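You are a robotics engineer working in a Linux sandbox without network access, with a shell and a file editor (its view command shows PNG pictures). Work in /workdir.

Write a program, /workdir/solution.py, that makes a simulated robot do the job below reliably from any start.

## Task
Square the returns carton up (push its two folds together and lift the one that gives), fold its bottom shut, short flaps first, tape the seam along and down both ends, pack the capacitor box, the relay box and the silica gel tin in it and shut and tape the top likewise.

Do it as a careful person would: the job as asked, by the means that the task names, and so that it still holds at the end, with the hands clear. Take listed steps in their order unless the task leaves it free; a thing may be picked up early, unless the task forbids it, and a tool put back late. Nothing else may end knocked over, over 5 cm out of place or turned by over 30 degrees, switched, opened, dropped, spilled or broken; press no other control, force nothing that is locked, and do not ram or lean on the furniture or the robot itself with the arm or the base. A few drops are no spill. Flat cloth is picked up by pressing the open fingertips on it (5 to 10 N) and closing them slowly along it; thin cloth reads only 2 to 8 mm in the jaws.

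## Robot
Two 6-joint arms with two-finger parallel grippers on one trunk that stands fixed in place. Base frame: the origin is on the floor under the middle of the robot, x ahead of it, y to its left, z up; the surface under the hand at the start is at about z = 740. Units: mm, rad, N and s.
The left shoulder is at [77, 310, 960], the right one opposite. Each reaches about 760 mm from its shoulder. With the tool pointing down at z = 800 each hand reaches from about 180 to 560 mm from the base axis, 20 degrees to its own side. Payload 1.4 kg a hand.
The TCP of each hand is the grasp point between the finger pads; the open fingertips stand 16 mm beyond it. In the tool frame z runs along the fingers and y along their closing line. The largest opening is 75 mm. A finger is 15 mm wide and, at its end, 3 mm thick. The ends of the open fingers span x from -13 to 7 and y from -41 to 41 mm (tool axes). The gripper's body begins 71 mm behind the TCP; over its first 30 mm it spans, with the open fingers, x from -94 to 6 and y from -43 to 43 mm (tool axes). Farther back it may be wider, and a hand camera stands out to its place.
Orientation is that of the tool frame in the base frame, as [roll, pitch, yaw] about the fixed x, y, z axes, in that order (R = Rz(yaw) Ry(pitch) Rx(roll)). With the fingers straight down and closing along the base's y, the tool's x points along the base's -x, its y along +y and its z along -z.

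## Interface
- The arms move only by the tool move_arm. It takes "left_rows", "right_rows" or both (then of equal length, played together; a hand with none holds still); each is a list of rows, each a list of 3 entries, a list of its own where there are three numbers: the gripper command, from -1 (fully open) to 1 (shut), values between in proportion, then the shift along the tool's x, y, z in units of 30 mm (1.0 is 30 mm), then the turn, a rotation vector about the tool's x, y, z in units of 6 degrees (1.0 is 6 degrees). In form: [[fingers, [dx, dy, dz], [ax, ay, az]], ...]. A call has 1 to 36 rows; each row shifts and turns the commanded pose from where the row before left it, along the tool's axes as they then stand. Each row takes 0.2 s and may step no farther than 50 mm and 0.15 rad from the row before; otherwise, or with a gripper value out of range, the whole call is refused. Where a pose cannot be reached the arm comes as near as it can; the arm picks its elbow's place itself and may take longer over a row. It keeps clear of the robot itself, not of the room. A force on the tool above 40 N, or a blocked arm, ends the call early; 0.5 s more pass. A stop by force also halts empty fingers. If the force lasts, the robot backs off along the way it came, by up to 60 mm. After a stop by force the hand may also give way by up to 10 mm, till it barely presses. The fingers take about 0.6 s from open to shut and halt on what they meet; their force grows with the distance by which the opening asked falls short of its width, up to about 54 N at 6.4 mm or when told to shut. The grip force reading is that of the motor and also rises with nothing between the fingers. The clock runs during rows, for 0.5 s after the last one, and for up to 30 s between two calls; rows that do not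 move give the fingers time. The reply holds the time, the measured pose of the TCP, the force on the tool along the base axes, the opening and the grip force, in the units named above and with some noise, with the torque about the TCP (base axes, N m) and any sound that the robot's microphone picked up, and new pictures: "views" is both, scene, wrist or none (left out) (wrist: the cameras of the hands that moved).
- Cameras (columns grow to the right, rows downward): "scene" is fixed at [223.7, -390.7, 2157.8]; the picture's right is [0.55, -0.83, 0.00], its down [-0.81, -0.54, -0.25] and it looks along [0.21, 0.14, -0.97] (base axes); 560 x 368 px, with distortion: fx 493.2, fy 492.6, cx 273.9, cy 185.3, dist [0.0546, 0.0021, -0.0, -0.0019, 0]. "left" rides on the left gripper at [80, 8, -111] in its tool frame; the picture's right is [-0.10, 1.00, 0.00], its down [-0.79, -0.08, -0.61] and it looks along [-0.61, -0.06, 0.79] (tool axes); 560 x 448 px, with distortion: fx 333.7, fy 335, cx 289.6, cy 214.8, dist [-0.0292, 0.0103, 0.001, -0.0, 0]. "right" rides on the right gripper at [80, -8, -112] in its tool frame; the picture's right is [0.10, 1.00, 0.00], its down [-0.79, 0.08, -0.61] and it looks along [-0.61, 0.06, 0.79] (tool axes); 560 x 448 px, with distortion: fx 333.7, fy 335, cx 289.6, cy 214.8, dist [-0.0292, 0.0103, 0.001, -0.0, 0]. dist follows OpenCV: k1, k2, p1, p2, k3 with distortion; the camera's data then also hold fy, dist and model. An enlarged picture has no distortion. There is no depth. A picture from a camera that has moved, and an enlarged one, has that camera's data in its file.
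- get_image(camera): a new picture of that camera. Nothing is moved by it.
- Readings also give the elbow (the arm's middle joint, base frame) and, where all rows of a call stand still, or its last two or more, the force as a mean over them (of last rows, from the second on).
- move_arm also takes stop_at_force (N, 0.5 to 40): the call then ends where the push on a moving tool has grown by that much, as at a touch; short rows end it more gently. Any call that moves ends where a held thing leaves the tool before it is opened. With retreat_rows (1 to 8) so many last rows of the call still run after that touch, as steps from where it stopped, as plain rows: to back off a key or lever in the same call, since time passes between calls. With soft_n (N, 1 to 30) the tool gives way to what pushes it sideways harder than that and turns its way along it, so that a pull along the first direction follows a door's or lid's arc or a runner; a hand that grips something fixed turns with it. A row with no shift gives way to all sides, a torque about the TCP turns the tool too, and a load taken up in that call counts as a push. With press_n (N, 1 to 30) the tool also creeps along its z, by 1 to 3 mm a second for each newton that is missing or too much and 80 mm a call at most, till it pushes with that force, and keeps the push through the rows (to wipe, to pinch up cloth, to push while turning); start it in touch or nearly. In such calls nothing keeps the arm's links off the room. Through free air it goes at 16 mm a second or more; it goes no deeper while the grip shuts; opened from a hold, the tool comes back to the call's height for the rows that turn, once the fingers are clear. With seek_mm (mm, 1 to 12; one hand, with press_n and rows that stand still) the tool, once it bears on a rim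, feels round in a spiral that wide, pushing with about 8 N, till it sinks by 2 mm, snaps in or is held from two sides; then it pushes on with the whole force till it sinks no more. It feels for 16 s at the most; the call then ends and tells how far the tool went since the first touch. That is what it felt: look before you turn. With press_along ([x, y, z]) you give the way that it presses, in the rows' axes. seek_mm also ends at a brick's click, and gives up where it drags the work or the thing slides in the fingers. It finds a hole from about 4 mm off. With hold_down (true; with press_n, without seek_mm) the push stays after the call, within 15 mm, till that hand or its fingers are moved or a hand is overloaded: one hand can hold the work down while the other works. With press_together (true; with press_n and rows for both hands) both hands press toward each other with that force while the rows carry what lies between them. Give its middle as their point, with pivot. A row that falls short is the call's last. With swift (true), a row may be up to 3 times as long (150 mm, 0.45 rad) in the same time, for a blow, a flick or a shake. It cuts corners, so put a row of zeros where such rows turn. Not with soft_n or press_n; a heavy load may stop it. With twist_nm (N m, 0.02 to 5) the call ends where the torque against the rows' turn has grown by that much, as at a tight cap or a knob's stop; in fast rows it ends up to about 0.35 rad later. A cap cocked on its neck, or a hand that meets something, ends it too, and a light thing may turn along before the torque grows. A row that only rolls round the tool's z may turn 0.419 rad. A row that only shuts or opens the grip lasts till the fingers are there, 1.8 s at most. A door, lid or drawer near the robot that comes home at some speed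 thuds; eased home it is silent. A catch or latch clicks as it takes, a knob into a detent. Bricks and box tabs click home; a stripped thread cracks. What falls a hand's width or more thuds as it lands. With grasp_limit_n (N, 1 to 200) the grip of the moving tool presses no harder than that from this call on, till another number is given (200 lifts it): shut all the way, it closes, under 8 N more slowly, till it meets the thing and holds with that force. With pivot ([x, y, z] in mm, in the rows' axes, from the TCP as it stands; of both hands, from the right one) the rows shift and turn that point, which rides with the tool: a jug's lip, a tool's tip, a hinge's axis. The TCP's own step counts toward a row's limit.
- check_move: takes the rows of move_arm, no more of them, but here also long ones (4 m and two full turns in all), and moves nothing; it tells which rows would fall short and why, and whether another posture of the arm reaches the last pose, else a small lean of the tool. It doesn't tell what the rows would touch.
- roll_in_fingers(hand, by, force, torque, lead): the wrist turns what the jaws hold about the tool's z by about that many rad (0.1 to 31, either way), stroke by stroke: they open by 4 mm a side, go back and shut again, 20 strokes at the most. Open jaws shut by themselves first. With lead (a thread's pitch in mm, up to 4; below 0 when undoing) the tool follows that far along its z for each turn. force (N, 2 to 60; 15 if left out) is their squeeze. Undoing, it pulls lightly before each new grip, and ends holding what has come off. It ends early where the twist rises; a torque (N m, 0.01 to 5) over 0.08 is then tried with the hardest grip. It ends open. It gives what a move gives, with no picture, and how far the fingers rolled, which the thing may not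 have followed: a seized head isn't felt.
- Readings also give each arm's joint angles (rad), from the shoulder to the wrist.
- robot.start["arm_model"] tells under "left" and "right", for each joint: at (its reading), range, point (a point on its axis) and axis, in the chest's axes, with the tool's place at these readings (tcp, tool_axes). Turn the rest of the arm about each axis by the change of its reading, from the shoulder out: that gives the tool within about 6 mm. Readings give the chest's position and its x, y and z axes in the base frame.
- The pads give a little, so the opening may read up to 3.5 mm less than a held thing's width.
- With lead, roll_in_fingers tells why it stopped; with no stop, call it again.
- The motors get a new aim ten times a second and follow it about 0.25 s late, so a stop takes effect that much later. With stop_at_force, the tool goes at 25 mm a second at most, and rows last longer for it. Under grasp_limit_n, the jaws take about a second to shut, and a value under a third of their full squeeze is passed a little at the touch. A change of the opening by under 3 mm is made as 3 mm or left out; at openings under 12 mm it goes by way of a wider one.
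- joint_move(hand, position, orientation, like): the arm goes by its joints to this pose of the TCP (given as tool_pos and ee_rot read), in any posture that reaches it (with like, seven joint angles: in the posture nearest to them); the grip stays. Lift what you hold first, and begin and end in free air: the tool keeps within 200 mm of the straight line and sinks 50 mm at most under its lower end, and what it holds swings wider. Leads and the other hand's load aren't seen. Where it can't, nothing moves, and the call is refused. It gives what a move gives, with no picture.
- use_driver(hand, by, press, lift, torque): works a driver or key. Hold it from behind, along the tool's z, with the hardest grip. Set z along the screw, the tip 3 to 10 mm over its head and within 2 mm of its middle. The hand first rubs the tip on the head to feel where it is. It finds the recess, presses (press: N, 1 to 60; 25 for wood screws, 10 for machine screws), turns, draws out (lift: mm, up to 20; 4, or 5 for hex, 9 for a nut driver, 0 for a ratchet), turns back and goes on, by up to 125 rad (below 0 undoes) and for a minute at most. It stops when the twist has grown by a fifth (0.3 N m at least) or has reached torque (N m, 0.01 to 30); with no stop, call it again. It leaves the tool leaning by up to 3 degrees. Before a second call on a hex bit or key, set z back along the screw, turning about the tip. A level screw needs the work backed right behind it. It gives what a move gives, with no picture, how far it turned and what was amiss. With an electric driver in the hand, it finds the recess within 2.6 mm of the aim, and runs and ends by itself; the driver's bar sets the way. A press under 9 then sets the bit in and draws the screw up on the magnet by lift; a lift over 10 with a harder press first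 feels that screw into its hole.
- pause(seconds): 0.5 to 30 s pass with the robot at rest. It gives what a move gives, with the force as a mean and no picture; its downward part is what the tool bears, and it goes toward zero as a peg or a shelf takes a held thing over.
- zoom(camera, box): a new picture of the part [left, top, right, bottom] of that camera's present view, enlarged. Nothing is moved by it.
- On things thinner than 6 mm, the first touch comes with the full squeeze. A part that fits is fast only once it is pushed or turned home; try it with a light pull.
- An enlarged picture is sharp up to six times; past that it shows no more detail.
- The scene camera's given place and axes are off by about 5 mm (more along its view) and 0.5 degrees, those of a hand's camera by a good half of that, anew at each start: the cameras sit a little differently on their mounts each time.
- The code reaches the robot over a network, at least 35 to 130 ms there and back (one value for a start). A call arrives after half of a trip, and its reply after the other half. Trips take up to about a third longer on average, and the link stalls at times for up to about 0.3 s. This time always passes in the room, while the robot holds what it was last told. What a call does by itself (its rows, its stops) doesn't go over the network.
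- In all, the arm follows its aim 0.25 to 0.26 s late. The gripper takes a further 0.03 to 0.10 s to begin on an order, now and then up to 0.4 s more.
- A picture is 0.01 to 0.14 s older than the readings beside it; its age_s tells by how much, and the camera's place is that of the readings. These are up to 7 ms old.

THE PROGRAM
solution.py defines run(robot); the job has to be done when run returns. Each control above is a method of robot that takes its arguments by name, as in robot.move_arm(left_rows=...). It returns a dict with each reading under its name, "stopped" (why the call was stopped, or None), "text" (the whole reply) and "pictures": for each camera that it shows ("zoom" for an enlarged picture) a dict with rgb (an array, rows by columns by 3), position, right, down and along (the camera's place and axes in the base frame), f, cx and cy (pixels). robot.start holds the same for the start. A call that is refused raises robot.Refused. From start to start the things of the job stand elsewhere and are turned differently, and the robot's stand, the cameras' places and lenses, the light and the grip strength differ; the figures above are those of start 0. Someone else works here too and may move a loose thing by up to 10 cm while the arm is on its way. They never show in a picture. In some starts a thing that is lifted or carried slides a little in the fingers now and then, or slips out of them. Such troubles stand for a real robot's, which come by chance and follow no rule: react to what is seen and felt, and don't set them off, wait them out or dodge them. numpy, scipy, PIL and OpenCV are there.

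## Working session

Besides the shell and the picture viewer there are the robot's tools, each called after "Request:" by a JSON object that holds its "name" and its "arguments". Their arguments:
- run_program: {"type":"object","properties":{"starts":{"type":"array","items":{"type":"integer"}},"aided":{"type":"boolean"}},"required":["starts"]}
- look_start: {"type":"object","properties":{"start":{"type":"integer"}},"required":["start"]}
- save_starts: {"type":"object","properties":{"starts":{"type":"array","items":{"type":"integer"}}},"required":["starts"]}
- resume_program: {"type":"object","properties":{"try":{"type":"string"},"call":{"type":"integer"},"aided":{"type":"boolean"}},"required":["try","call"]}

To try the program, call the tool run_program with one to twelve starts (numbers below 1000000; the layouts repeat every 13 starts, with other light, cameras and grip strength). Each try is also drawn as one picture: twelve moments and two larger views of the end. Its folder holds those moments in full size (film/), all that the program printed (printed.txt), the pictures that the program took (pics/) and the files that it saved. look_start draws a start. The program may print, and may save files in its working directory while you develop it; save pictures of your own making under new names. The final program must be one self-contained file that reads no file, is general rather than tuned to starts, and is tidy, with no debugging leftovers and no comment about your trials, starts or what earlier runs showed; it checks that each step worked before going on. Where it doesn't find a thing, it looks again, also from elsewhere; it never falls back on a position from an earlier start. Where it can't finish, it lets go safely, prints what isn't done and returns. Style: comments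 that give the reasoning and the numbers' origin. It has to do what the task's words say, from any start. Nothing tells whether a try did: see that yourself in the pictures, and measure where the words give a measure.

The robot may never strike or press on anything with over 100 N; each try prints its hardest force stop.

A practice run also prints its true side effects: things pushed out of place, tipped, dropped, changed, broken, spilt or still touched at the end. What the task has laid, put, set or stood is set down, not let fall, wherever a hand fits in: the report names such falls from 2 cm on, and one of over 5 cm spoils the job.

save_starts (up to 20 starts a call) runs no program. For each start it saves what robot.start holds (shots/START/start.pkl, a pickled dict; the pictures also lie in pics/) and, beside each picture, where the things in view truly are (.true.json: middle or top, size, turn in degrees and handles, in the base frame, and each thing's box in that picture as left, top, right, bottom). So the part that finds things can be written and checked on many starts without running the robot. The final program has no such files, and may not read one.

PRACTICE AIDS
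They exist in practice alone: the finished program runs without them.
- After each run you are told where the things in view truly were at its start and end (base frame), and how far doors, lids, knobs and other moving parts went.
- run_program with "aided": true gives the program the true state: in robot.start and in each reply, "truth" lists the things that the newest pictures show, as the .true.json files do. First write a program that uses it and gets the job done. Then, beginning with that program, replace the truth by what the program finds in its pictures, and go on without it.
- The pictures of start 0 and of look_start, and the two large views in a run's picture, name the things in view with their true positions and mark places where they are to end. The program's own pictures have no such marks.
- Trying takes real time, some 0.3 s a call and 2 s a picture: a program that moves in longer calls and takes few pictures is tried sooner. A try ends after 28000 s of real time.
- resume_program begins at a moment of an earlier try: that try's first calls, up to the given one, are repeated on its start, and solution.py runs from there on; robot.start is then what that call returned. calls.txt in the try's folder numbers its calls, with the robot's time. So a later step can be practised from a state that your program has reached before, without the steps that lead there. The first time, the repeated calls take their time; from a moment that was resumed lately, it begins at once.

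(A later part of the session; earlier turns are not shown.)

```bash
cd /workdir; cat src/h_taping.py src/i_packing.py src/j_job.py
```

```text
class Taping(Bench):
    """Handles the tape gun."""

    def take_gun(self, grasp):
        arms = self.arms
        arms.travel({"right": self.gun.pose(grasp, 70)}, self.boxes(), {"right": -0.6})
        view = self.eyes.from_hand("right")
        gun, misfit = fit_outline(view, red_mask(view), self.gun, dict(x=4, y=4, yaw=2))
        self.expect(misfit < 0.45 and np.linalg.norm(gun.centre - self.gun.centre) < 45, "the tape gun is not where it was")
        self.gun = gun
        if arms.move({"right": gun.pose(grasp, 50)}, {"right": gun.pose(grasp)}, step=15):
            arms.fingers({"right": 1}, 4, grasp_limit_n=200)
            self.held["right"], arms.load["right"] = (gun, grasp), grasp.balls()
            arms.move({"right": gun.pose(grasp, 28)}, step=8)
        self.mind_gun()

    def mind_gun(self):
        self.expect(17 < self.arms.width("right") < 27, "the tape gun is not in the hand")  # its handle is 21 mm thick

    def put_gun(self, gun, grasp):
        arms = self.arms
        arms.move({"right": gun.pose(grasp, -3)}, step=5)
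        arms.fingers({"right": -0.6})
        del self.held["right"]
        arms.load["right"], self.gun = NOTHING, gun
        arms.move({"right": gun.pose(grasp, 70)})

    def carry_gun(self, goal):
        """Moves the gun to a goal unless it is there, lying on its side and just clear of the table."""
        arms = self.arms
        if np.linalg.norm(goal.centre - self.gun.centre) < 25 and abs(wrap(goal.yaw - self.gun.yaw)) < 10:
            return
        grasps = [Grasp(tilt, -1, side) for side in (0, 10, 20) for tilt in (20, 32, 45)]
        grasp = arms.easiest("right", grasps, lambda grasp: [gun.pose(grasp, up) for gun in (self.gun, goal) for up in (0, 70)],
                             self.table.tall + self.carton.boxes(), -0.6, 15)
        self.take_gun(grasp)
        gun = self.gun
        self.gun_home = self.gun_home or gun
        way = [gun.moved(t * (goal.x - gun.x), t * (goal.y - gun.y), t * wrap(goal.yaw - gun.yaw)) for t in np.linspace(0, 1, 6)]
        arms.move(*[{"right": gun.pose(grasp, 28)} for gun in way], step=15)
        self.mind_gun()
        self.put_gun(goal, grasp)

    def return_gun(self):
        home = self.gun_home
        self.carry_gun(home)
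        self.find_gun()
        print("      home", home.centre, home.yaw, self.gun.centre, self.gun.yaw)
        self.expect(np.linalg.norm(home.centre - self.gun.centre) < 32 and abs(wrap(home.yaw - self.gun.yaw)) < 15,
                    "the tape gun is not back in its place")

    def tape(self):
        """The left hand presses the long flaps shut, astride the seam, while the right one tapes."""
        arms = self.arms
        self.bring(TAPE_SPOTS)
        self.carry_gun(GUN_READY)
        carton = self.carton

        def astride(lean):
            return [tip("left", down(carton.yaw - 90, lean), carton.at(-35, 0, carton.top() + height), -force * Z)
                    for height, force in ((85, 0), (45, 0), (20, 6), (2, 25))]

        above, *pressing = astride(arms.easiest("left", (44, 50, 56, 62), astride, [], -1, 5))
        arms.travel({"left": above}, self.boxes(), {"left": -1})
        self.expect(self.still_there(), "the carton has been moved")
        arms.move(*[{"left": pose} for pose in pressing], step=6, settle=2)
        self.expect(MOCK or abs(arms.point("left")[2] - TABLE_Z - carton.top()) < 20, "the flaps do not go flat")
        self.take_gun(TAPING)
        # A strip that has gone astray is covered by the next, laid a little to one side.
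        self.roll_tape(carton.but(flaps=SHUT), (0, 6, -6)[self.trial % 3], 0.5 * self.trial)
        self.carton = carton.but(flaps=SHUT)
        seam = seam_taped(self.look(), self.carton).mean()
        tails = [self.eyes.tail(hand, self.carton, self.boxes()) for hand in HANDS]
        print("      taped", seam, tails)
        # A full tail is 60 mm long. Those of the top run into those of the bottom.
        if not MOCK and (seam < 0.95 or min(tails) < (90 if carton.under == SHUT else 50)):
            self.carton = self.carton.but(flaps=carton.flaps)
            raise Trouble("the tape does not cover the seam and both ends")

    def roll_tape(self, carton, aside, harder):
        """Draws the roller up the right end, along the seam and down the left end. Places are those
        of the roller's axis, from the middle of the carton's top: it has a radius of 12 mm."""
        arms = self.arms
        roller, top = TAPING.in_tool(Gun.ROLLER), carton.at(0, 0, carton.top())
        weights = (TAPING.in_tool(vec(15, -8, 0)), 4), (vec(-44, 0, -70), 4)  # the gun and the hand
        error = vec(0, 0, 0)  # where the roller is read to be, less where it is on the carton
        trim = vec(0, 0, 0)  # what the command needs beyond that

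        def pose(u, height, swing, force=0 * X):
            R = carton.frame @ turn(Y, -swing * DEG) @ np.c_[-Z, X, -Y] @ TAPING.axes
            return place("right", R, roller, top + carton.frame @ (vec(u, 0, height) + error + trim), carton.frame @ force, weights)

        def read():
            return (arms.point("right", roller) - top) @ carton.frame

        def go(*stations, step=8):
            """Gives by how much the roller falls short of the last station."""
            arms.move(*[{"right": pose(*station)} for station in stations], step=step, settle=2)
            self.mind_gun()
            u, height = stations[-1][:2]
            short = vec(u, 0, height) + error - read()
            print("      ", np.round(stations[-1][:3]), "short", short.round(), "F", (arms.force("right") @ carton.frame + 4.5 * Z).round(), "trim", trim.round(), "err", error.round(), arms.sounds.count("rip"))
            return short

        def roll(normal, newtons, *stations, pull=1.2):
            """Along one face. The soft wrist trails and strays, which is made up for as it goes."""
            for station in stations:
                short = go((*station, -newtons * normal + pull * np.cross(normal, Y)))
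                self.expect(MOCK or abs(short @ normal) < 28 and np.abs(short).max() < 40, "the roller has lost its way on the carton")
                trim[:] = np.clip(trim + vec(0.5, 0.8, 0.5) * (short - normal * (normal @ short)), -25, 25)
                error[:] -= 0.7 * normal * (normal @ short) * (not MOCK)

        def beside(lean):
            return [tip("left", down(carton.yaw - 90, lean, -30), carton.at(-75, 66, carton.top() + height), -force * Z)
                    for height, force in ((55, 0), (10, 5), (0, 17))]

        pressing = beside(arms.easiest("left", (38, 45, 52, 59), beside, [], 1, 5))
        arms.travel({"right": pose(172, -62, -8)}, self.others() + carton.boxes())
        short = go((172, -64, -8))
        error[1] = aside - short[1] - self.eyes.off_seam(carton, arms.point("right", roller))
        self.expect(abs(error[1]) < 30, "the tape gun has turned in the fingers")
        trim += short
        free = trim.copy()
        go((146, -64, -8))
        # The tape sticks from some 4 N on, and is then heard to rip off the roll.
        # Much more than that would push the carton from under the left hand.
        for newtons in vec(4.7, 5.7, 6.7) + harder:
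            roll(X, newtons, (136, -64, -8), (136, -62, -8), pull=0)
            arms.sounds = []
            roll(X, newtons, (136, -50, -8), (136, -38, -8), (136, -26, -8))
            if "rip" in arms.sounds or MOCK:
                break
        roll(X, newtons, (136, -14, -8), (136, -3, -8))
        trim[::2] = free[::2]
        go((134, 8, -6, -3 * X), (126, 20, -3, -1.5 * X), (110, 22, 0, -1.2 * X))
        roll(Z, 3, (110, 12, 2))
        roll(Z, 5, (110, 12, 2), *[(u, 12, 8) for u in (90, 68, 46, 25)])
        roll(Z, 5, (25, 12, 8), pull=-0.5)
        # The tape now holds the flaps, and the left hand can leave the seam. Should the carton
        # shift meanwhile, the roller goes with it.
        before = read()
        arms.move({"left": arms.shifted("left", 70 * Z)}, step=10)
        arms.fingers({"left": 1})
        arms.move(*[{"left": pose} for pose in pressing], step=10, settle=2)
        error[:2] += (read() - before)[:2]
        roll(Z, 5, *[(u, 12, np.interp(u, (-112, 0), (52, 12))) for u in (0, -25, -50, -72, -94, -112)])
        # The roller drops off the far edge when its axis is 4 to 14 mm beyond, which tells where that edge is.
        for u in range(-126, -190, -9):
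            edge = read()[0]
            if go((u, 12, 52, -5 * Z - 1.2 * X))[2] > 9:
                break
        error[0], trim[::2] = edge + 129, free[::2]
        go((-150, -6, 52, -1.2 * Z), (-142, -8, 52, -1.2 * Z))
        roll(-X, 4.4 + harder, *[(-136, height, 52) for height in (-8, -10, -22, -34)])
        roll(-X, 5.2 + harder, *[(-136, height, 52) for height in (-46, -58, -66)])
        # Drawn away by some 10 cm, the tape snaps.
        trim[:] = free
        go((-170, -58, 45), (-215, -25, 32), (-205, 50, 22), step=12)
        arms.move({"left": pressing[0]}, step=10)
        self.eyes.make_way(carton.outline(), self.others() + carton.boxes(), ["left"])
        go((-120, 75, 22), (40, 70, 12), (190, 45, 12), step=25)
        arms.travel({"right": self.gun.pose(TAPING, 28)}, self.others() + carton.boxes())
        self.mind_gun()
        self.put_gun(self.gun, TAPING)


class Packing(Bench):
    """Packs the goods. The right hand reaches into the carton; the left one passes it what lies too far."""
    # Places (u, v) on the carton's floor that the hand can reach between the upright flaps.
    SLOTS = {"capacitor box": (-42, -29), "relay box": (-42, 40), "silica gel tin": (58, -12)}
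    LEANS = (0, 10, 20, 30, 40)

    def hold_rooms(self, hand, goods, holds, boxes):
        """The room for each hold (columns) on each of some goods (rows), on it and above it."""
        p, R = stack(good.pose(hold) for good in goods for hold in holds)
        rooms = [self.arms.room(hand, p + by, R, boxes, -1) for by in (0 * Z, 50 * Z, R @ vec(20, 0, -75))]
        return np.min(rooms, 0).reshape(len(goods), len(holds))

    def best_hold(self, hand, good, lean, boxes):
        """The best hold with this lean, and its worth: the room, less a share for being askew.
        Jaws that are up to 24 degrees off a box's sides still pull it straight as they shut."""
        headings = range(0, 360, 15) if good.round else [way + off for way in (0, 180) for off in (0, -12, 12, -24, 24)]
        holds = list(itertools.product(headings, [lean], (0, -10, 10, -20, 20)))
        askew = [0.35 * abs(side) + 0.3 * abs(wrap(heading, 180)) * (not good.round) for heading, _, side in holds]
        worth = np.minimum(self.hold_rooms(hand, [good], holds, boxes)[0], 15) - askew
        return worth.max(), holds[worth.argmax()]

    def slot(self, name):
        """The places that a good passes on its way down into the carton, where it ends in its slot."""
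        carton, (u, v), height = self.carton, self.SLOTS[name], Good.SIZES[name][2]
        return [Good(name, carton.at(u, share * v, 8 + height + up), carton.yaw + 90)
                for up, share in ((215, 0), (170, 0), (125, 0), (80, 0), (60, 1), (0, 1))]

    def find_good(self, name):
        """Looks for a good with the scene camera, and where that fails, with the left hand's."""
        self.goods[name] = None
        self.eyes.make_way(grid(np.arange(260, 740, 40), np.arange(-80, 400, 40)), self.boxes())
        self.goods[name] = self.spot_good(self.eyes.view(), name)
        for x, y in ((480, 120), (630, 120), (630, 280), (480, 280), (330, 200), (340, 40), (560, -10)):
            if self.goods[name]:
                return
            spot = vec(x, y, TABLE_Z + 6 + Good.SIZES[name][2])
            good, score = match_rim(self.eyes.peer("left", spot, Z, self.boxes(), 210), Good(name, spot, 0), 110, 2.0, 88)
            self.goods[name] = good if score > 0.55 else None
        self.expect(self.goods[name], "the %s is not to be found" % name)

    def take_good(self, hand, name, hold):
        arms, guess = self.arms, self.goods[name]
        p, R = guess.pose(hold)
        arms.travel({hand: (p + R @ vec(20, 0, -75), R)}, self.boxes(), {hand: -1})
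        seen, score = match_rim(self.eyes.from_hand(hand), guess, 45, 1.8, 12, True)
        x, y, _ = seen.top - guess.top
        good = self.goods[name] = guess.moved(x, y, 0 if guess.round else wrap(seen.yaw - guess.yaw, 180))
        self.expect(score > 0.22 and np.hypot(x, y) < 35 and abs(good.yaw - guess.yaw) < 15, "the %s is not where it was" % name)
        arms.move({hand: good.pose(hold, 38)}, step=12)
        # The lower fingertip feels for what the good stands on; both then shut some 12 mm above that.
        tilt = 41 * abs(np.sin(hold[2] * DEG))
        height = arms.land(hand, 75) - tilt - (good.top[2] - good.size[2])
        self.expect(MOCK or height < 24, "a finger came down on the %s" % name)
        arms.move({hand: arms.shifted(hand, (5 + max(12 - tilt, 0)) * Z)}, step=5)
        arms.fingers({hand: 1}, 7, grasp_limit_n=12)  # no harder than is good for a light box
        self.held[hand], arms.load[hand] = (good, hold), good.balls(hold)
        arms.move({hand: arms.shifted(hand, 55 * Z)}, step=8)
        self.mind_good(hand)

    def mind_good(self, hand):
        good = self.held[hand][0]
        self.expect(MOCK or abs(self.arms.width(hand) + 1 - good.size[1]) < 5, "the %s is not in the hand" % good.name)

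    def put_good(self, hand, good, hold, away):
        """Lowers a good until it stands, and lets go. `away` is where the hand goes from there."""
        arms = self.arms
        self.mind_good(hand)
        arms.move({hand: good.pose(hold, 25)}, step=10)
        arms.land(hand, 55)
        self.expect(MOCK or arms.pose(hand)[0][2] - good.pose(hold)[0][2] < 22, "the %s came down on something" % good.name)
        self.mind_good(hand)
        arms.fingers({hand: 1 - (good.size[1] + 10) / 37.5})
        del self.held[hand]
        arms.load[hand] = NOTHING
        arms.move({hand: arms.shifted(hand, 30 * Z)}, *[{hand: pose} for pose in away], step=15)

    def pass_on(self, name, lean, boxes):
        """The left hand sets a good where the right one can take it with this lean."""
        good = self.goods[name]
        places = [Good(name, vec(x, y, TABLE_Z + 4 + good.size[2]), yaw) for x in range(300, 481, 30) for y in range(-40, 141, 30)
                  for yaw in ([0] if good.round else range(0, 180, 30)) if x > self.table.near + 35]
        gaps = np.array([box_gaps((place.top + place.rim()[0] - 20 * Z, 0), boxes).min() for place in places])
        places = [place for place, gap in zip(places, gaps) if gap > 30]
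        self.expect(places, "there is no place to pass the %s on" % name)
        headings = range(0, 360, 45 if good.round else 180)
        taking = self.hold_rooms("right", places, [(heading, lean, 0) for heading in headings], boxes).max(1)
        # On the bare mat a good stands straighter than on the edge of the board.
        bare = np.array([self.table.gap(place.top + place.rim()[0]).min() > 0 for place in places])
        plans = []
        for own in (*self.LEANS, -15):
            worth, hold = self.best_hold("left", good, own, boxes)
            # A good that comes down tilted by 12 degrees turns flat in the jaws.
            holds = [(heading, own - tilt, 0) for tilt in (0, 12) for heading in headings]
            putting = self.hold_rooms("left", places, holds, boxes).clip(max=18) - [0.4 * (own - lean) for _, lean, _ in holds]
            scores = np.minimum(np.minimum(putting.max(1), taking), 18) + 4 * bare
            best = scores.argmax()
            plans.append((min(worth + 6, scores[best]) + 0.2 * worth - 0.03 * abs(own), hold, places[best], holds[putting[best].argmax()]))
        worth, hold, place, put = max(plans, key=lambda plan: plan[0])
        print("   grip", round(worth), hold, place.top, place.yaw, put)
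        self.take_good("left", name, hold)
        self.arms.travel({"left": place.pose(put, 55)}, self.boxes(), step=25)
        self.put_good("left", place, put, [place.pose(put, 70)])
        self.goods[name] = place

    def pack(self, name):
        arms = self.arms
        self.look()
        self.bring(FOLD_SPOTS)
        if self.trial or not self.goods[name]:
            self.find_good(name)
        way = self.slot(name)
        holds = list(itertools.product((0, 180), range(10, 36, 5), (0, -6, 6, -12, 12)))
        rooms = arms.room("right", *stack(good.pose(hold) for good in way for hold in holds), self.carton.well(), -0.6).reshape(len(way), -1)
        # Brushing a flap from the inside does no harm, but coming down on its edge does.
        worth = np.minimum(rooms[:4].min(0), 20) + np.minimum(rooms[4:].min(0), 6) - np.abs(holds) @ vec(0, 0.05, 0.3)
        hold = holds[worth.argmax()]
        print("   grip", hold, rooms[:, worth.argmax()])
        good, self.goods[name] = self.goods[name], None
        boxes, self.goods[name] = self.boxes(), good
        if self.best_hold("right", good, hold[1], boxes)[0] < 8:
            self.pass_on(name, hold[1], boxes)
        taking = self.best_hold("right", self.goods[name], hold[1], boxes)[1]
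        self.eyes.make_way(np.vstack([self.goods[name].top + 120 * CIRCLE, self.carton.rim()]), self.boxes(), ["left"])
        self.take_good("right", name, taking)
        arms.travel({"right": way[0].pose(hold)}, self.boxes(), step=25)
        self.mind_good("right")
        self.expect(self.still_there(), "the carton has been moved")
        self.expect(arms.move(*[{"right": good.pose(hold)} for good in way[1:4]], step=10, stop_at_force=12) or MOCK, "the hand met a flap's edge")
        arms.move({"right": way[4].pose(hold)}, step=6)
        self.put_good("right", way[5], hold, [good.pose(hold) for good in way[4::-1]])
        del self.goods[name]


class Job(Folding, Taping, Packing):
    """The steps of the job, and what is done when one of them fails."""

    def steps(self):
        def shut(end):
            return [("fold the %s's short flaps" % end, self.fold_short_flaps),
                    ("fold the %s's far flap" % end, lambda: self.fold_long_flap(FAR)),
                    ("fold the %s's near flap" % end, lambda: self.fold_long_flap(NEAR)),
                    ("tape the %s" % end, self.tape)]

        return [("find the things", self.survey), ("open the carton", self.square_up), ("stand it up", self.stand_up),
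                ("square it up", self.true_up), *shut("bottom"), ("turn it over", self.turn_over),
                *[("pack the " + name, lambda name=name: self.pack(name)) for name in Good.SIZES],
                *shut("top"), ("put the tape gun back", self.return_gun)]

    def back_off(self, hand):
        """Takes a hand straight away from whatever it is near, by the way that frees it best."""
        arms = self.arms
        p, R = arms.pose(hand)
        ways = [length * way for length in (0, 60, 120, 200) for way in (Z, -R[:, 2], unit(Z - R[:, 2]))]

        def worth(by):
            q, spare = inverse(hand, *stack((p + t * by, R) for t in (0.25, 0.5, 0.75, 1)))
            gaps = box_gaps(arms.balls(hand, q), self.boxes() + FIXED).min(-1)
            return min(gaps[-1], 25) + min(gaps.min(), 0) + 1000 * min(spare.min() - 0.02, 0) - 0.02 * np.linalg.norm(by)

        arms.move({hand: (p, R)}, step=10)
        arms.move({hand: (p + max(ways, key=worth), R)}, step=10, stop_at_force=15)

    def let_go(self):
        """Frees both hands. What they carry is set down where it was picked up."""
        arms = self.arms
        for hand in HANDS:
            if hand in self.held and arms.width(hand) < 10:
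                del self.held[hand]
                arms.load[hand] = NOTHING
        for hand in sorted(HANDS, key=lambda hand: hand not in self.held):
            if hand not in self.held and arms.grip[hand] > 0 and arms.width(hand) > 1:
                arms.fingers({hand: max(0.6 - arms.width(hand) / 37.5, -1)})
            self.back_off(hand)
        for hand, (thing, hold) in list(self.held.items()):
            arms.travel({hand: thing.pose(hold, 40)}, self.boxes(), step=25)
            if isinstance(thing, Gun):
                self.put_gun(thing, hold)
            else:
                self.put_good(hand, thing, hold, [thing.pose(hold, 70)])

    def recover(self):
        """Finds out anew where the carton and the gun are."""
        carton = self.carton
        if carton.flaps == carton.under == OPEN and carton.skew > 35:
            self.look(carton.but(pitch=0), carton.but(pitch=90), carton.but(pitch=0, skew=2), skew=8)
        else:
            self.look()
        self.find_gun()

    def attempt(self, name, step):
        for self.trial in range(5):
            try:
                if self.trial and self.gun:
                    self.let_go()
                    self.recover()
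                step()
                return True
            except (Trouble, self.arms.robot.Refused) as trouble:
                print("Trying to %s: %s." % (name, trouble))
        return False

    def stand_back(self):
        if self.gun:
            self.let_go()
            self.eyes.make_way(self.carton.outline(), self.boxes())


def run(robot):
    job = Job(robot)
    steps = job.steps()
    undone = [name for name, _ in itertools.dropwhile(lambda step: job.attempt(*step), steps)]
    job.attempt("stand back", job.stand_back)
    print("Not done: %s." % ", ".join(undone) if undone else "The carton is packed and taped.")
```

```bash
cd /workdir; cat src/d_pictures.py
```

```text
# ----------------------------------------------------------------------------- pictures
class View:
    """A picture, freed of distortion, with its camera."""

    def __init__(self, picture, cast=vec(0, 0, 0)):
        self.position = vec(*picture["position"])
        self.axes = np.c_[picture["right"], picture["down"], picture["along"]]
        self.K = vec([picture["f"], 0, picture["cx"]], [0, picture.get("fy", picture["f"]), picture["cy"]], [0, 0, 1])
        self.rgb = np.ascontiguousarray(picture["rgb"])
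        if "dist" in picture:
            self.rgb = cv2.undistort(self.rgb, self.K, vec(*picture["dist"]))
        self.size, self.cast = vec(*self.rgb.shape[1::-1]), cast.astype(np.float32)
        self.hidden = np.zeros(self.rgb.shape[:2], bool)  # where the arms are in the way

    def pixels(self, points):
        p = (points - self.position) @ self.axes @ self.K.T
        return p[..., :2] / np.maximum(p[..., 2:], 1.0)

    def sees(self, points):
        p = self.pixels(points)
        column, row = np.moveaxis(np.clip(p, 0, self.size - 1).astype(int), -1, 0)
        return ((p >= 0) & (p <= self.size - 1)).all(-1) & ~self.hidden[row, column]

    def on_level(self, pixels, z):
        """Where the rays through these pixels meet the level z."""
        rays = np.concatenate([pixels, np.ones_like(pixels[..., :1])], -1) @ np.linalg.inv(self.K).T @ self.axes.T
        return self.position + rays * (z - self.position[2]) / rays[..., 2:]

    def sample(self, image, points):
        p = self.pixels(points).astype(np.float32)
        return cv2.remap(image.astype(np.float32), p[..., 0], p[..., 1], cv2.INTER_LINEAR)

    def tones(self, blur=0.8):
        """log(red / green), log(blue / green), log(green). A colour cast only shifts these."""
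        light = np.log(cv2.GaussianBlur(self.rgb.astype(np.float32), (0, 0), blur) + 4)
        return np.dstack([light[..., 0] - light[..., 1], light[..., 2] - light[..., 1], light[..., 1]]) - self.cast

    def drawn(self, solids, balls=((), ())):
        """Where convex solids (given by their corners) and balls lie in the picture."""
        mask = np.zeros(self.rgb.shape[:2], np.uint8)
        for points in solids:
            hull = cv2.convexHull(np.int32(np.clip(self.pixels(points), -9000, 9000) * 16))
            cv2.fillConvexPoly(mask, hull, 1, shift=4)
        for centre, radius in zip(*balls):
            depth = (centre - self.position) @ self.axes[:, 2]
            if depth > 2 * radius:
                cv2.circle(mask, np.int32(self.pixels(centre)).tolist(), int(radius * self.K[0, 0] / depth), 1, -1)
        return mask


def grid(xs, ys, z=TABLE_Z):
    return np.stack(np.meshgrid(xs, ys, [z], indexing="ij"), -1)[:, :, 0]


def opened(mask, size):
    disc = cv2.getStructuringElement(cv2.MORPH_ELLIPSE, (size, size))
    return cv2.morphologyEx(mask.astype(np.uint8), cv2.MORPH_OPEN, disc) > 0


def blobs(mask, least):
    """The connected parts of a mask that have at least so many pixels, the largest first."""
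    count, labels, stats, _ = cv2.connectedComponentsWithStats(mask.astype(np.uint8))
    areas = stats[:, cv2.CC_STAT_AREA]
    return [labels == i for i in np.argsort(-areas) if i and areas[i] >= least]


# The table as far as the arms work on it, in cells of 4 mm.
CELL = 4.0
MAP = grid(np.arange(140, 820, CELL), np.arange(-800, 500, CELL))
# The tones of the carton's board in a picture whose greys are neutral.
CARD_TONE = vec(0.17, -0.40, 0.0)


def colour_cast(view):
    """What has to be taken from a camera's tones to make greys neutral. The carton is the only
    large tan thing on the table in front of the robot, so it serves as the reference."""
    places = grid(np.arange(200, 640, CELL), np.arange(-480, 150, CELL))
    tones = view.sample(view.tones(), places)[view.sees(places)]
    red, blue, light = tones.T
    card = (red - blue > 0.3) & (blue < -0.1) & (red > -0.15) & (red < 0.6) & (light > 4.4)
    if card.sum() < 500:
        raise Trouble("no carton in sight")
    for _ in range(3):
        card = (np.abs(tones - np.median(tones[card], 0)) < vec(0.1, 0.1, 0.4)).all(-1)
    return np.median(tones[card], 0) - CARD_TONE


def colours(view):
    """Masks of the tan board and of the orange tape."""
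    red, blue, _ = np.moveaxis(view.tones(), -1, 0)
    scarlet = (red > 0.2) & (blue > -0.45 * red - 0.08)
    orange = (red > 0.15) & (blue < -0.68) & (red < -0.62 * blue)
    return (red > 0.01) & (blue < -0.2) & ~scarlet & ~orange, orange


def board_mask(view):
    """The carton's board, with any tape on it."""
    return np.logical_or(*colours(view))


def red_mask(view):
    """The gun's red in a hand's picture, where strong light bleaches it to a pale pink."""
    red, blue, light = np.moveaxis(view.tones(), -1, 0)
    return (red > np.interp(light, (5.0, 5.4), (0.22, 0.05))) & (blue > -0.45 * red - 0.06)


def best_of(cost, steps, rounds=2):
    """The offsets, in the order of `steps`, that a simplex search finds to cost least."""
    best = np.zeros(len(steps))
    for scale in 0.3 ** np.arange(rounds):
        simplex = best + np.vstack([0 * best, scale * np.eye(len(steps))])
        best = minimize(lambda x: cost(x * steps), best, method="Nelder-Mead",
                        options=dict(initial_simplex=simplex, xatol=0.03, fatol=np.inf, maxfev=50 * len(steps))).x
    return best * steps


def fit_outline(view, mask, guess, steps):
    """Changes a thing's pose, by the named steps, until its outline covers a mask. Gives the
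    thing and its misfit: the area where the two differ, as a share of its own."""
    votes = np.where(view.hidden, 0, np.where(mask, 1, -1)).astype(np.float32)

    def shape(by):
        return guess.moved(**dict(zip(steps, by)))

    def cost(by):
        return -cv2.sumElems(cv2.bitwise_and(votes, votes, mask=view.drawn(shape(by).outline())))[0]

    thing = shape(best_of(cost, vec(*steps.values())))
    inside = view.drawn(thing.outline()) > 0
    near = cv2.dilate(inside.astype(np.uint8), np.ones((41, 41))) > 0
    wrong = (inside & (votes < 0)).sum() + (near & ~inside & (votes > 0)).sum()
    return thing, (wrong + 1) / ((inside & (votes > 0)).sum() + 1)


def card_patch(view, height):
    """The places, on a level so high above the table, of the largest patch of board."""
    patches = blobs(opened((view.sample(board_mask(view), MAP + height * Z) > 0.5) & (MAP[..., 0] < 760), 7), 800)
    if not patches:
        raise Trouble("the carton is not in sight")
    return MAP[patches[0]]


def guess_flat(view):
    (x, y), (width, length), angle = cv2.minAreaRect(card_patch(view, 10)[:, :2].astype(np.float32))
    return Carton(x, y, wrap(angle + 90 * (width > length), 180), pitch=0, skew=2)


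def slot_side(view, flat):
    """The flat carton with its yaw the right way round. The slots between the upper flaps show
    as dark lines 35 mm from the middle, on the side of the short wall."""
    light = view.tones()[..., 2]

    def depth(carton):
        lines = carton.at(0, 0, 12) + grid(np.arange(-47, -23.0), np.r_[-125:-60:4, 60:125:4], 0) @ [carton.u, carton.v, Z]
        profile = np.median(view.sample(light, lines), 1)
        return np.median(profile) - profile.min()

    return max(flat, flat.but(yaw=wrap(flat.yaw + 180)), key=depth)


def is_folded(view, carton, side):
    """Whether a flap is folded in: its lit face then ends in an edge, over the inside of the carton."""
    hinge, half, out, _ = carton.flap(side)
    inward = carton.flap(side, 0)[3]
    places = hinge + 85 * out[2] * Z + grid(np.arange(32.0, 110), np.arange(-50.0, 51, 5), 0) @ [inward, unit(half), Z]
    tones = view.sample(view.tones(), places)
    step = np.median(np.abs(tones[:-10] - tones[10:]).max(-1), 1)
    face = np.percentile(tones[:-10, :, 2], 30, 1) > -0.5
    print("      folded", side, step[::4].round(1), face[::4] * 1)
    return bool(((step > 0.25) & face).any())


def tape_along(view, places):
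    """For each row of places, 120 mm across a seam, whether the 48 mm tape lies there. In light
    and in shade it is redder than the board, by 0.75 and more in log(red / blue)."""
    red, blue, _ = np.moveaxis(view.sample(view.tones(), places), -1, 0)
    board = np.median((red - blue)[:, np.r_[:25, -25:0]])
    print("      tape", round(board, 2), np.sort(red - blue, 1)[::10, -36].round(1))
    return (red - blue > board + 0.42).sum(1) > 35


def seam_taped(view, carton):
    """For each millimetre along the middle of the carton's upper face, whether there is tape."""
    return tape_along(view, carton.at(0, 0, 106 + 83 * (carton.under == OPEN or carton.pitch < 90))
                      + grid(np.arange(-108.0, 108), np.arange(-60.0, 60), 0) @ carton.frame.T)


def pitch_of(view, carton):
    """Which way up the carton is once its bottom is taped; its outline is much the same each way.
    It shows the tape, a wall that is evenly lit, or its shaded inside."""
    if seam_taped(view, carton.but(pitch=-90)).mean() > 0.5:
        return -90
    face = carton.at(0, -30 * (carton.pitch == 0), 183) + grid(np.arange(-100.0, 101, 4), np.arange(-64.0, 65, 4), 0) @ carton.frame.T
    low, high = np.percentile(view.sample(view.tones()[..., 2], face), (8, 92))
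    print("      face", round(low, 2), round(high, 2))
    return 0 if low > -0.35 and high - low < 0.25 else 90


def fingertip_error(view, p, R):
    """From where shut fingertips are seen to where the hand's pose puts them: one vector, or none."""
    read = p + R @ FINGERTIP
    places = read + grid(np.arange(-55.0, 55), np.arange(-55.0, 55), 0)
    red, blue, light = np.moveaxis(view.sample(view.tones(2), places), -1, 0)
    # The fingers are a dark grey, tinted a little by the carton. An opening of 7 mm drops its slots.
    dark = blobs(opened((np.hypot(red, blue) < 0.3) & (light < -0.4), 7), 100)
    if not dark:
        return []
    # They form a wedge, and its point lies farthest along the line from the middle of its base.
    way = unit(read - view.on_level(view.pixels(p + R @ vec(-40, 0, -62)), read[2]))
    along = places[dark[0]] @ way
    end = places[dark[0]][along > along.max() - 4].mean(0) + way
    DEBUG(view, end, read)
    return [read - end]


def find_gun(view):
    """The gun, or None. Its hub is the thickest red thing, its handle the red next to that."""
    places = grid(np.arange(150, 760, CELL), np.arange(-860, -250, CELL), TABLE_Z + 50)
    red = opened((view.sample(red_mask(view), places) > 0.5) & view.sees(places), 3)
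    red = cv2.morphologyEx(red.astype(np.uint8), cv2.MORPH_CLOSE, np.ones((3, 3))) > 0
    thickness = CELL * cv2.distanceTransform(red.astype(np.uint8), cv2.DIST_L2, 5)
    hub = places[np.unravel_index(thickness.argmax(), red.shape)]
    handle = red & (np.abs(np.linalg.norm(places - hub, axis=-1) - 130) < 75)
    if thickness.max() < 22 or handle.sum() < 50:
        return None
    yaw = (np.arctan2(*(hub - places[handle].mean(0))[1::-1]) - np.arctan2(*(Gun.HUB - Gun.HANDLE)[1::-1])) / DEG
    guess = Gun(*(hub - turn(Z, yaw * DEG) @ Gun.HUB)[:2], wrap(yaw))
    gun, misfit = fit_outline(view, red_mask(view), guess, dict(x=5, y=5, yaw=4))
    return gun if misfit < 0.4 else None


def match_rim(view, guess, reach, cell, spin=10, near=False):
    """Looks for a good within `reach` and `spin` of a guess: an edge all round its top face, with the
    right colour just inside. From near by, the foot of each side that is in sight counts too, and its
    distance and tilt are fitted. Gives the best match and its score, from 0 to 1."""
    span = np.arange(-reach - 110, reach + 110, cell)
    places = guess.top + grid(span, span, 0)
    scale = view.K[0, 0] / np.linalg.norm(guess.top - view.position)
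    tones = view.sample(view.tones(max(0.6, 0.7 * cell * scale)), places)
    seen = view.sees(places)
    red, blue, light = np.moveaxis(tones, -1, 0)
    grey = np.clip(1.8 - np.hypot(red, blue) / 0.16, 0, 1)
    # The white box is brighter than what is round it, unless that too is bleached (5.55 is full scale).
    usual = min(np.median(light[seen]) if seen.any() else 0, 5.1 - view.cast[2])
    colour = {"relay box": np.clip((blue - red - 0.12) / 0.2, 0, 1), "silica gel tin": grey,
              "capacitor box": grey * np.clip((light - usual) / 0.3, 0, 1)}
    colour = (colour[guess.name] * seen).astype(np.float32)
    slopes = np.stack(np.gradient(tones, axis=(0, 1)), -1) * seen[..., None, None]
    tensor = np.einsum("ijca,ijcb->ijab", slopes, slopes)[..., [0, 0, 1], [0, 1, 1]]
    # Strong slopes count no more than clear ones.
    tensor = (tensor / (tensor[..., :1] + tensor[..., 2:] + 0.03 ** 2)).astype(np.float32)

    def at(image, points):
        rays = points - view.position
        cells = np.float32((view.position + rays * (guess.top[2] - view.position[2]) / rays[..., 2:] - places[0, 0]) / cell)
        return cv2.remap(image, cells[..., 1], cells[..., 0], cv2.INTER_LINEAR)

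    def edges(points, normals):
        nx, ny, _ = normals.T
        return np.einsum("ijk,kj->ij", at(tensor, points), [nx * nx, 2 * nx * ny, ny * ny]) ** 2

    toward = unit(view.position - guess.top)
    across = unit(np.cross(Z, toward))

    def scores(tops, yaw, nearer, pitch, roll):
        points, normals = guess.moved(yaw=yaw).rim()
        R = turn(across, pitch * DEG) @ turn(np.cross(across, Z), roll * DEG)
        points = tops[:, None] + nearer * toward + points @ R.T
        sides = edges(points, normals).reshape(-1, 4, 8).mean(-1)
        score = (0.7 * sides.mean(1) + 0.3 * sides.min(1)) * (0.25 + 0.75 * at(colour, points - 3 * normals).mean(1))
        facing = normals @ toward > 0.3
        if near and facing.any():
            score *= 0.7 + 0.3 * edges(points[:, facing] - guess.size[2] * R @ Z, normals[facing]).mean(1)
        return score - (nearer / 150) ** 2 - (pitch ** 2 + roll ** 2) / 70 ** 2

    # Only the places with most of the right colour round them are tried.
    likely = cv2.blur(colour, (int(60 / cell),) * 2) + 1e-3 * seen - 2 * (np.abs(places - guess.top).max(-1) > reach)
    tops = places.reshape(-1, 3)[np.argsort(-likely, None)[:min(8000, int(2 * reach / cell) ** 2)]]
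    found = []
    for nearer, pitch in itertools.product((-14, 0, 14), (-7, 0, 7)) if near else [(0, 0)]:
        yaws = [0] if guess.round else range(-spin, spin + 1, 4)
        rough = np.array([scores(tops, yaw, nearer, pitch, 0) for yaw in yaws])
        i, j = np.unravel_index(rough.argmax(), rough.shape)
        start = vec(*tops[j, :2], yaws[i], nearer, pitch, 0)

        def cost(by):
            x, y, *others = start + by
            return -scores(vec([x, y, guess.top[2]]), *others)[0]

        by = best_of(cost, vec(cell, cell, 2, 5 * near, 3 * near, 3 * near))
        x, y, yaw, nearer = (start + by)[:4]
        found.append((Good(guess.name, vec(x, y, guess.top[2]) + nearer * toward, guess.yaw + yaw), -cost(by)))
    return max(found, key=lambda match: match[1])


class Table:
    """Where the table's mat is bare, and what stands up behind the work."""

    def __init__(self, view, carton):
        self.bare = np.ones(MAP.shape[:2], bool)  # until it is seen not to be
        self.edge = 0
        self.update(view, carton)
        # The near edge: the first row of the map that is mostly mat.
        counts = (self.bare & view.sees(MAP)).sum(1)
        self.edge = np.argmax(counts > 0.6 * np.percentile(counts, 80))
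        self.near = min(MAP[self.edge, 0, 0], 370)
        # What reaches in from behind (the leaflet on its stand) may be as tall as that, 280 mm.
        self.tall = []
        for part in blobs(self.update(view, carton) & (MAP[..., 0] > 560) & (np.abs(MAP[..., 1] + 285) < 415), 300):
            if part[-3:].any():
                middle, size, angle = cv2.minAreaRect(MAP[part][:, :2].astype(np.float32))
                self.tall.append(box((*middle, TABLE_Z + 140), (*size, 280), turn(Z, angle * DEG)))

    def update(self, view, carton):
        """Takes in what a picture shows beside the carton. Gives the places that are taken."""
        red, blue, light = np.moveaxis(view.sample(view.tones(1.5), MAP), -1, 0)
        behind = view.sample(view.drawn([carton.outline().reshape(-1, 3)]) | view.hidden, MAP) > 0
        seen = view.sees(MAP) & ~(cv2.dilate(behind.astype(np.uint8), np.ones((7, 7))) > 0)
        # The mat is green, though glare may bleach it nearly white.
        green = (red + blue < np.interp(light, (-0.3, -0.1), (-0.15, -0.06))) & (red < 0.04) & (blue < -0.03)
        self.bare[seen] = green[seen]
        taken = ~self.bare
        taken[:self.edge] = False
        taken = np.any([np.zeros_like(taken), *blobs(opened(taken, 6), 80)], 0)
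        outside, inside = (cv2.distanceTransform(m.astype(np.uint8), cv2.DIST_L2, 5) for m in (~taken, taken))
        self.gaps = CELL * (outside - inside)
        return taken

    def gap(self, points):
        """The distance from these places to the nearest that was not bare (below 0 inside those)."""
        cells = np.round((points[..., :2] - MAP[0, 0, :2]) / CELL).astype(int)
        i, j = np.moveaxis(np.clip(cells, 0, np.array(self.gaps.shape) - 1), -1, 0)
        return self.gaps[i, j]
```

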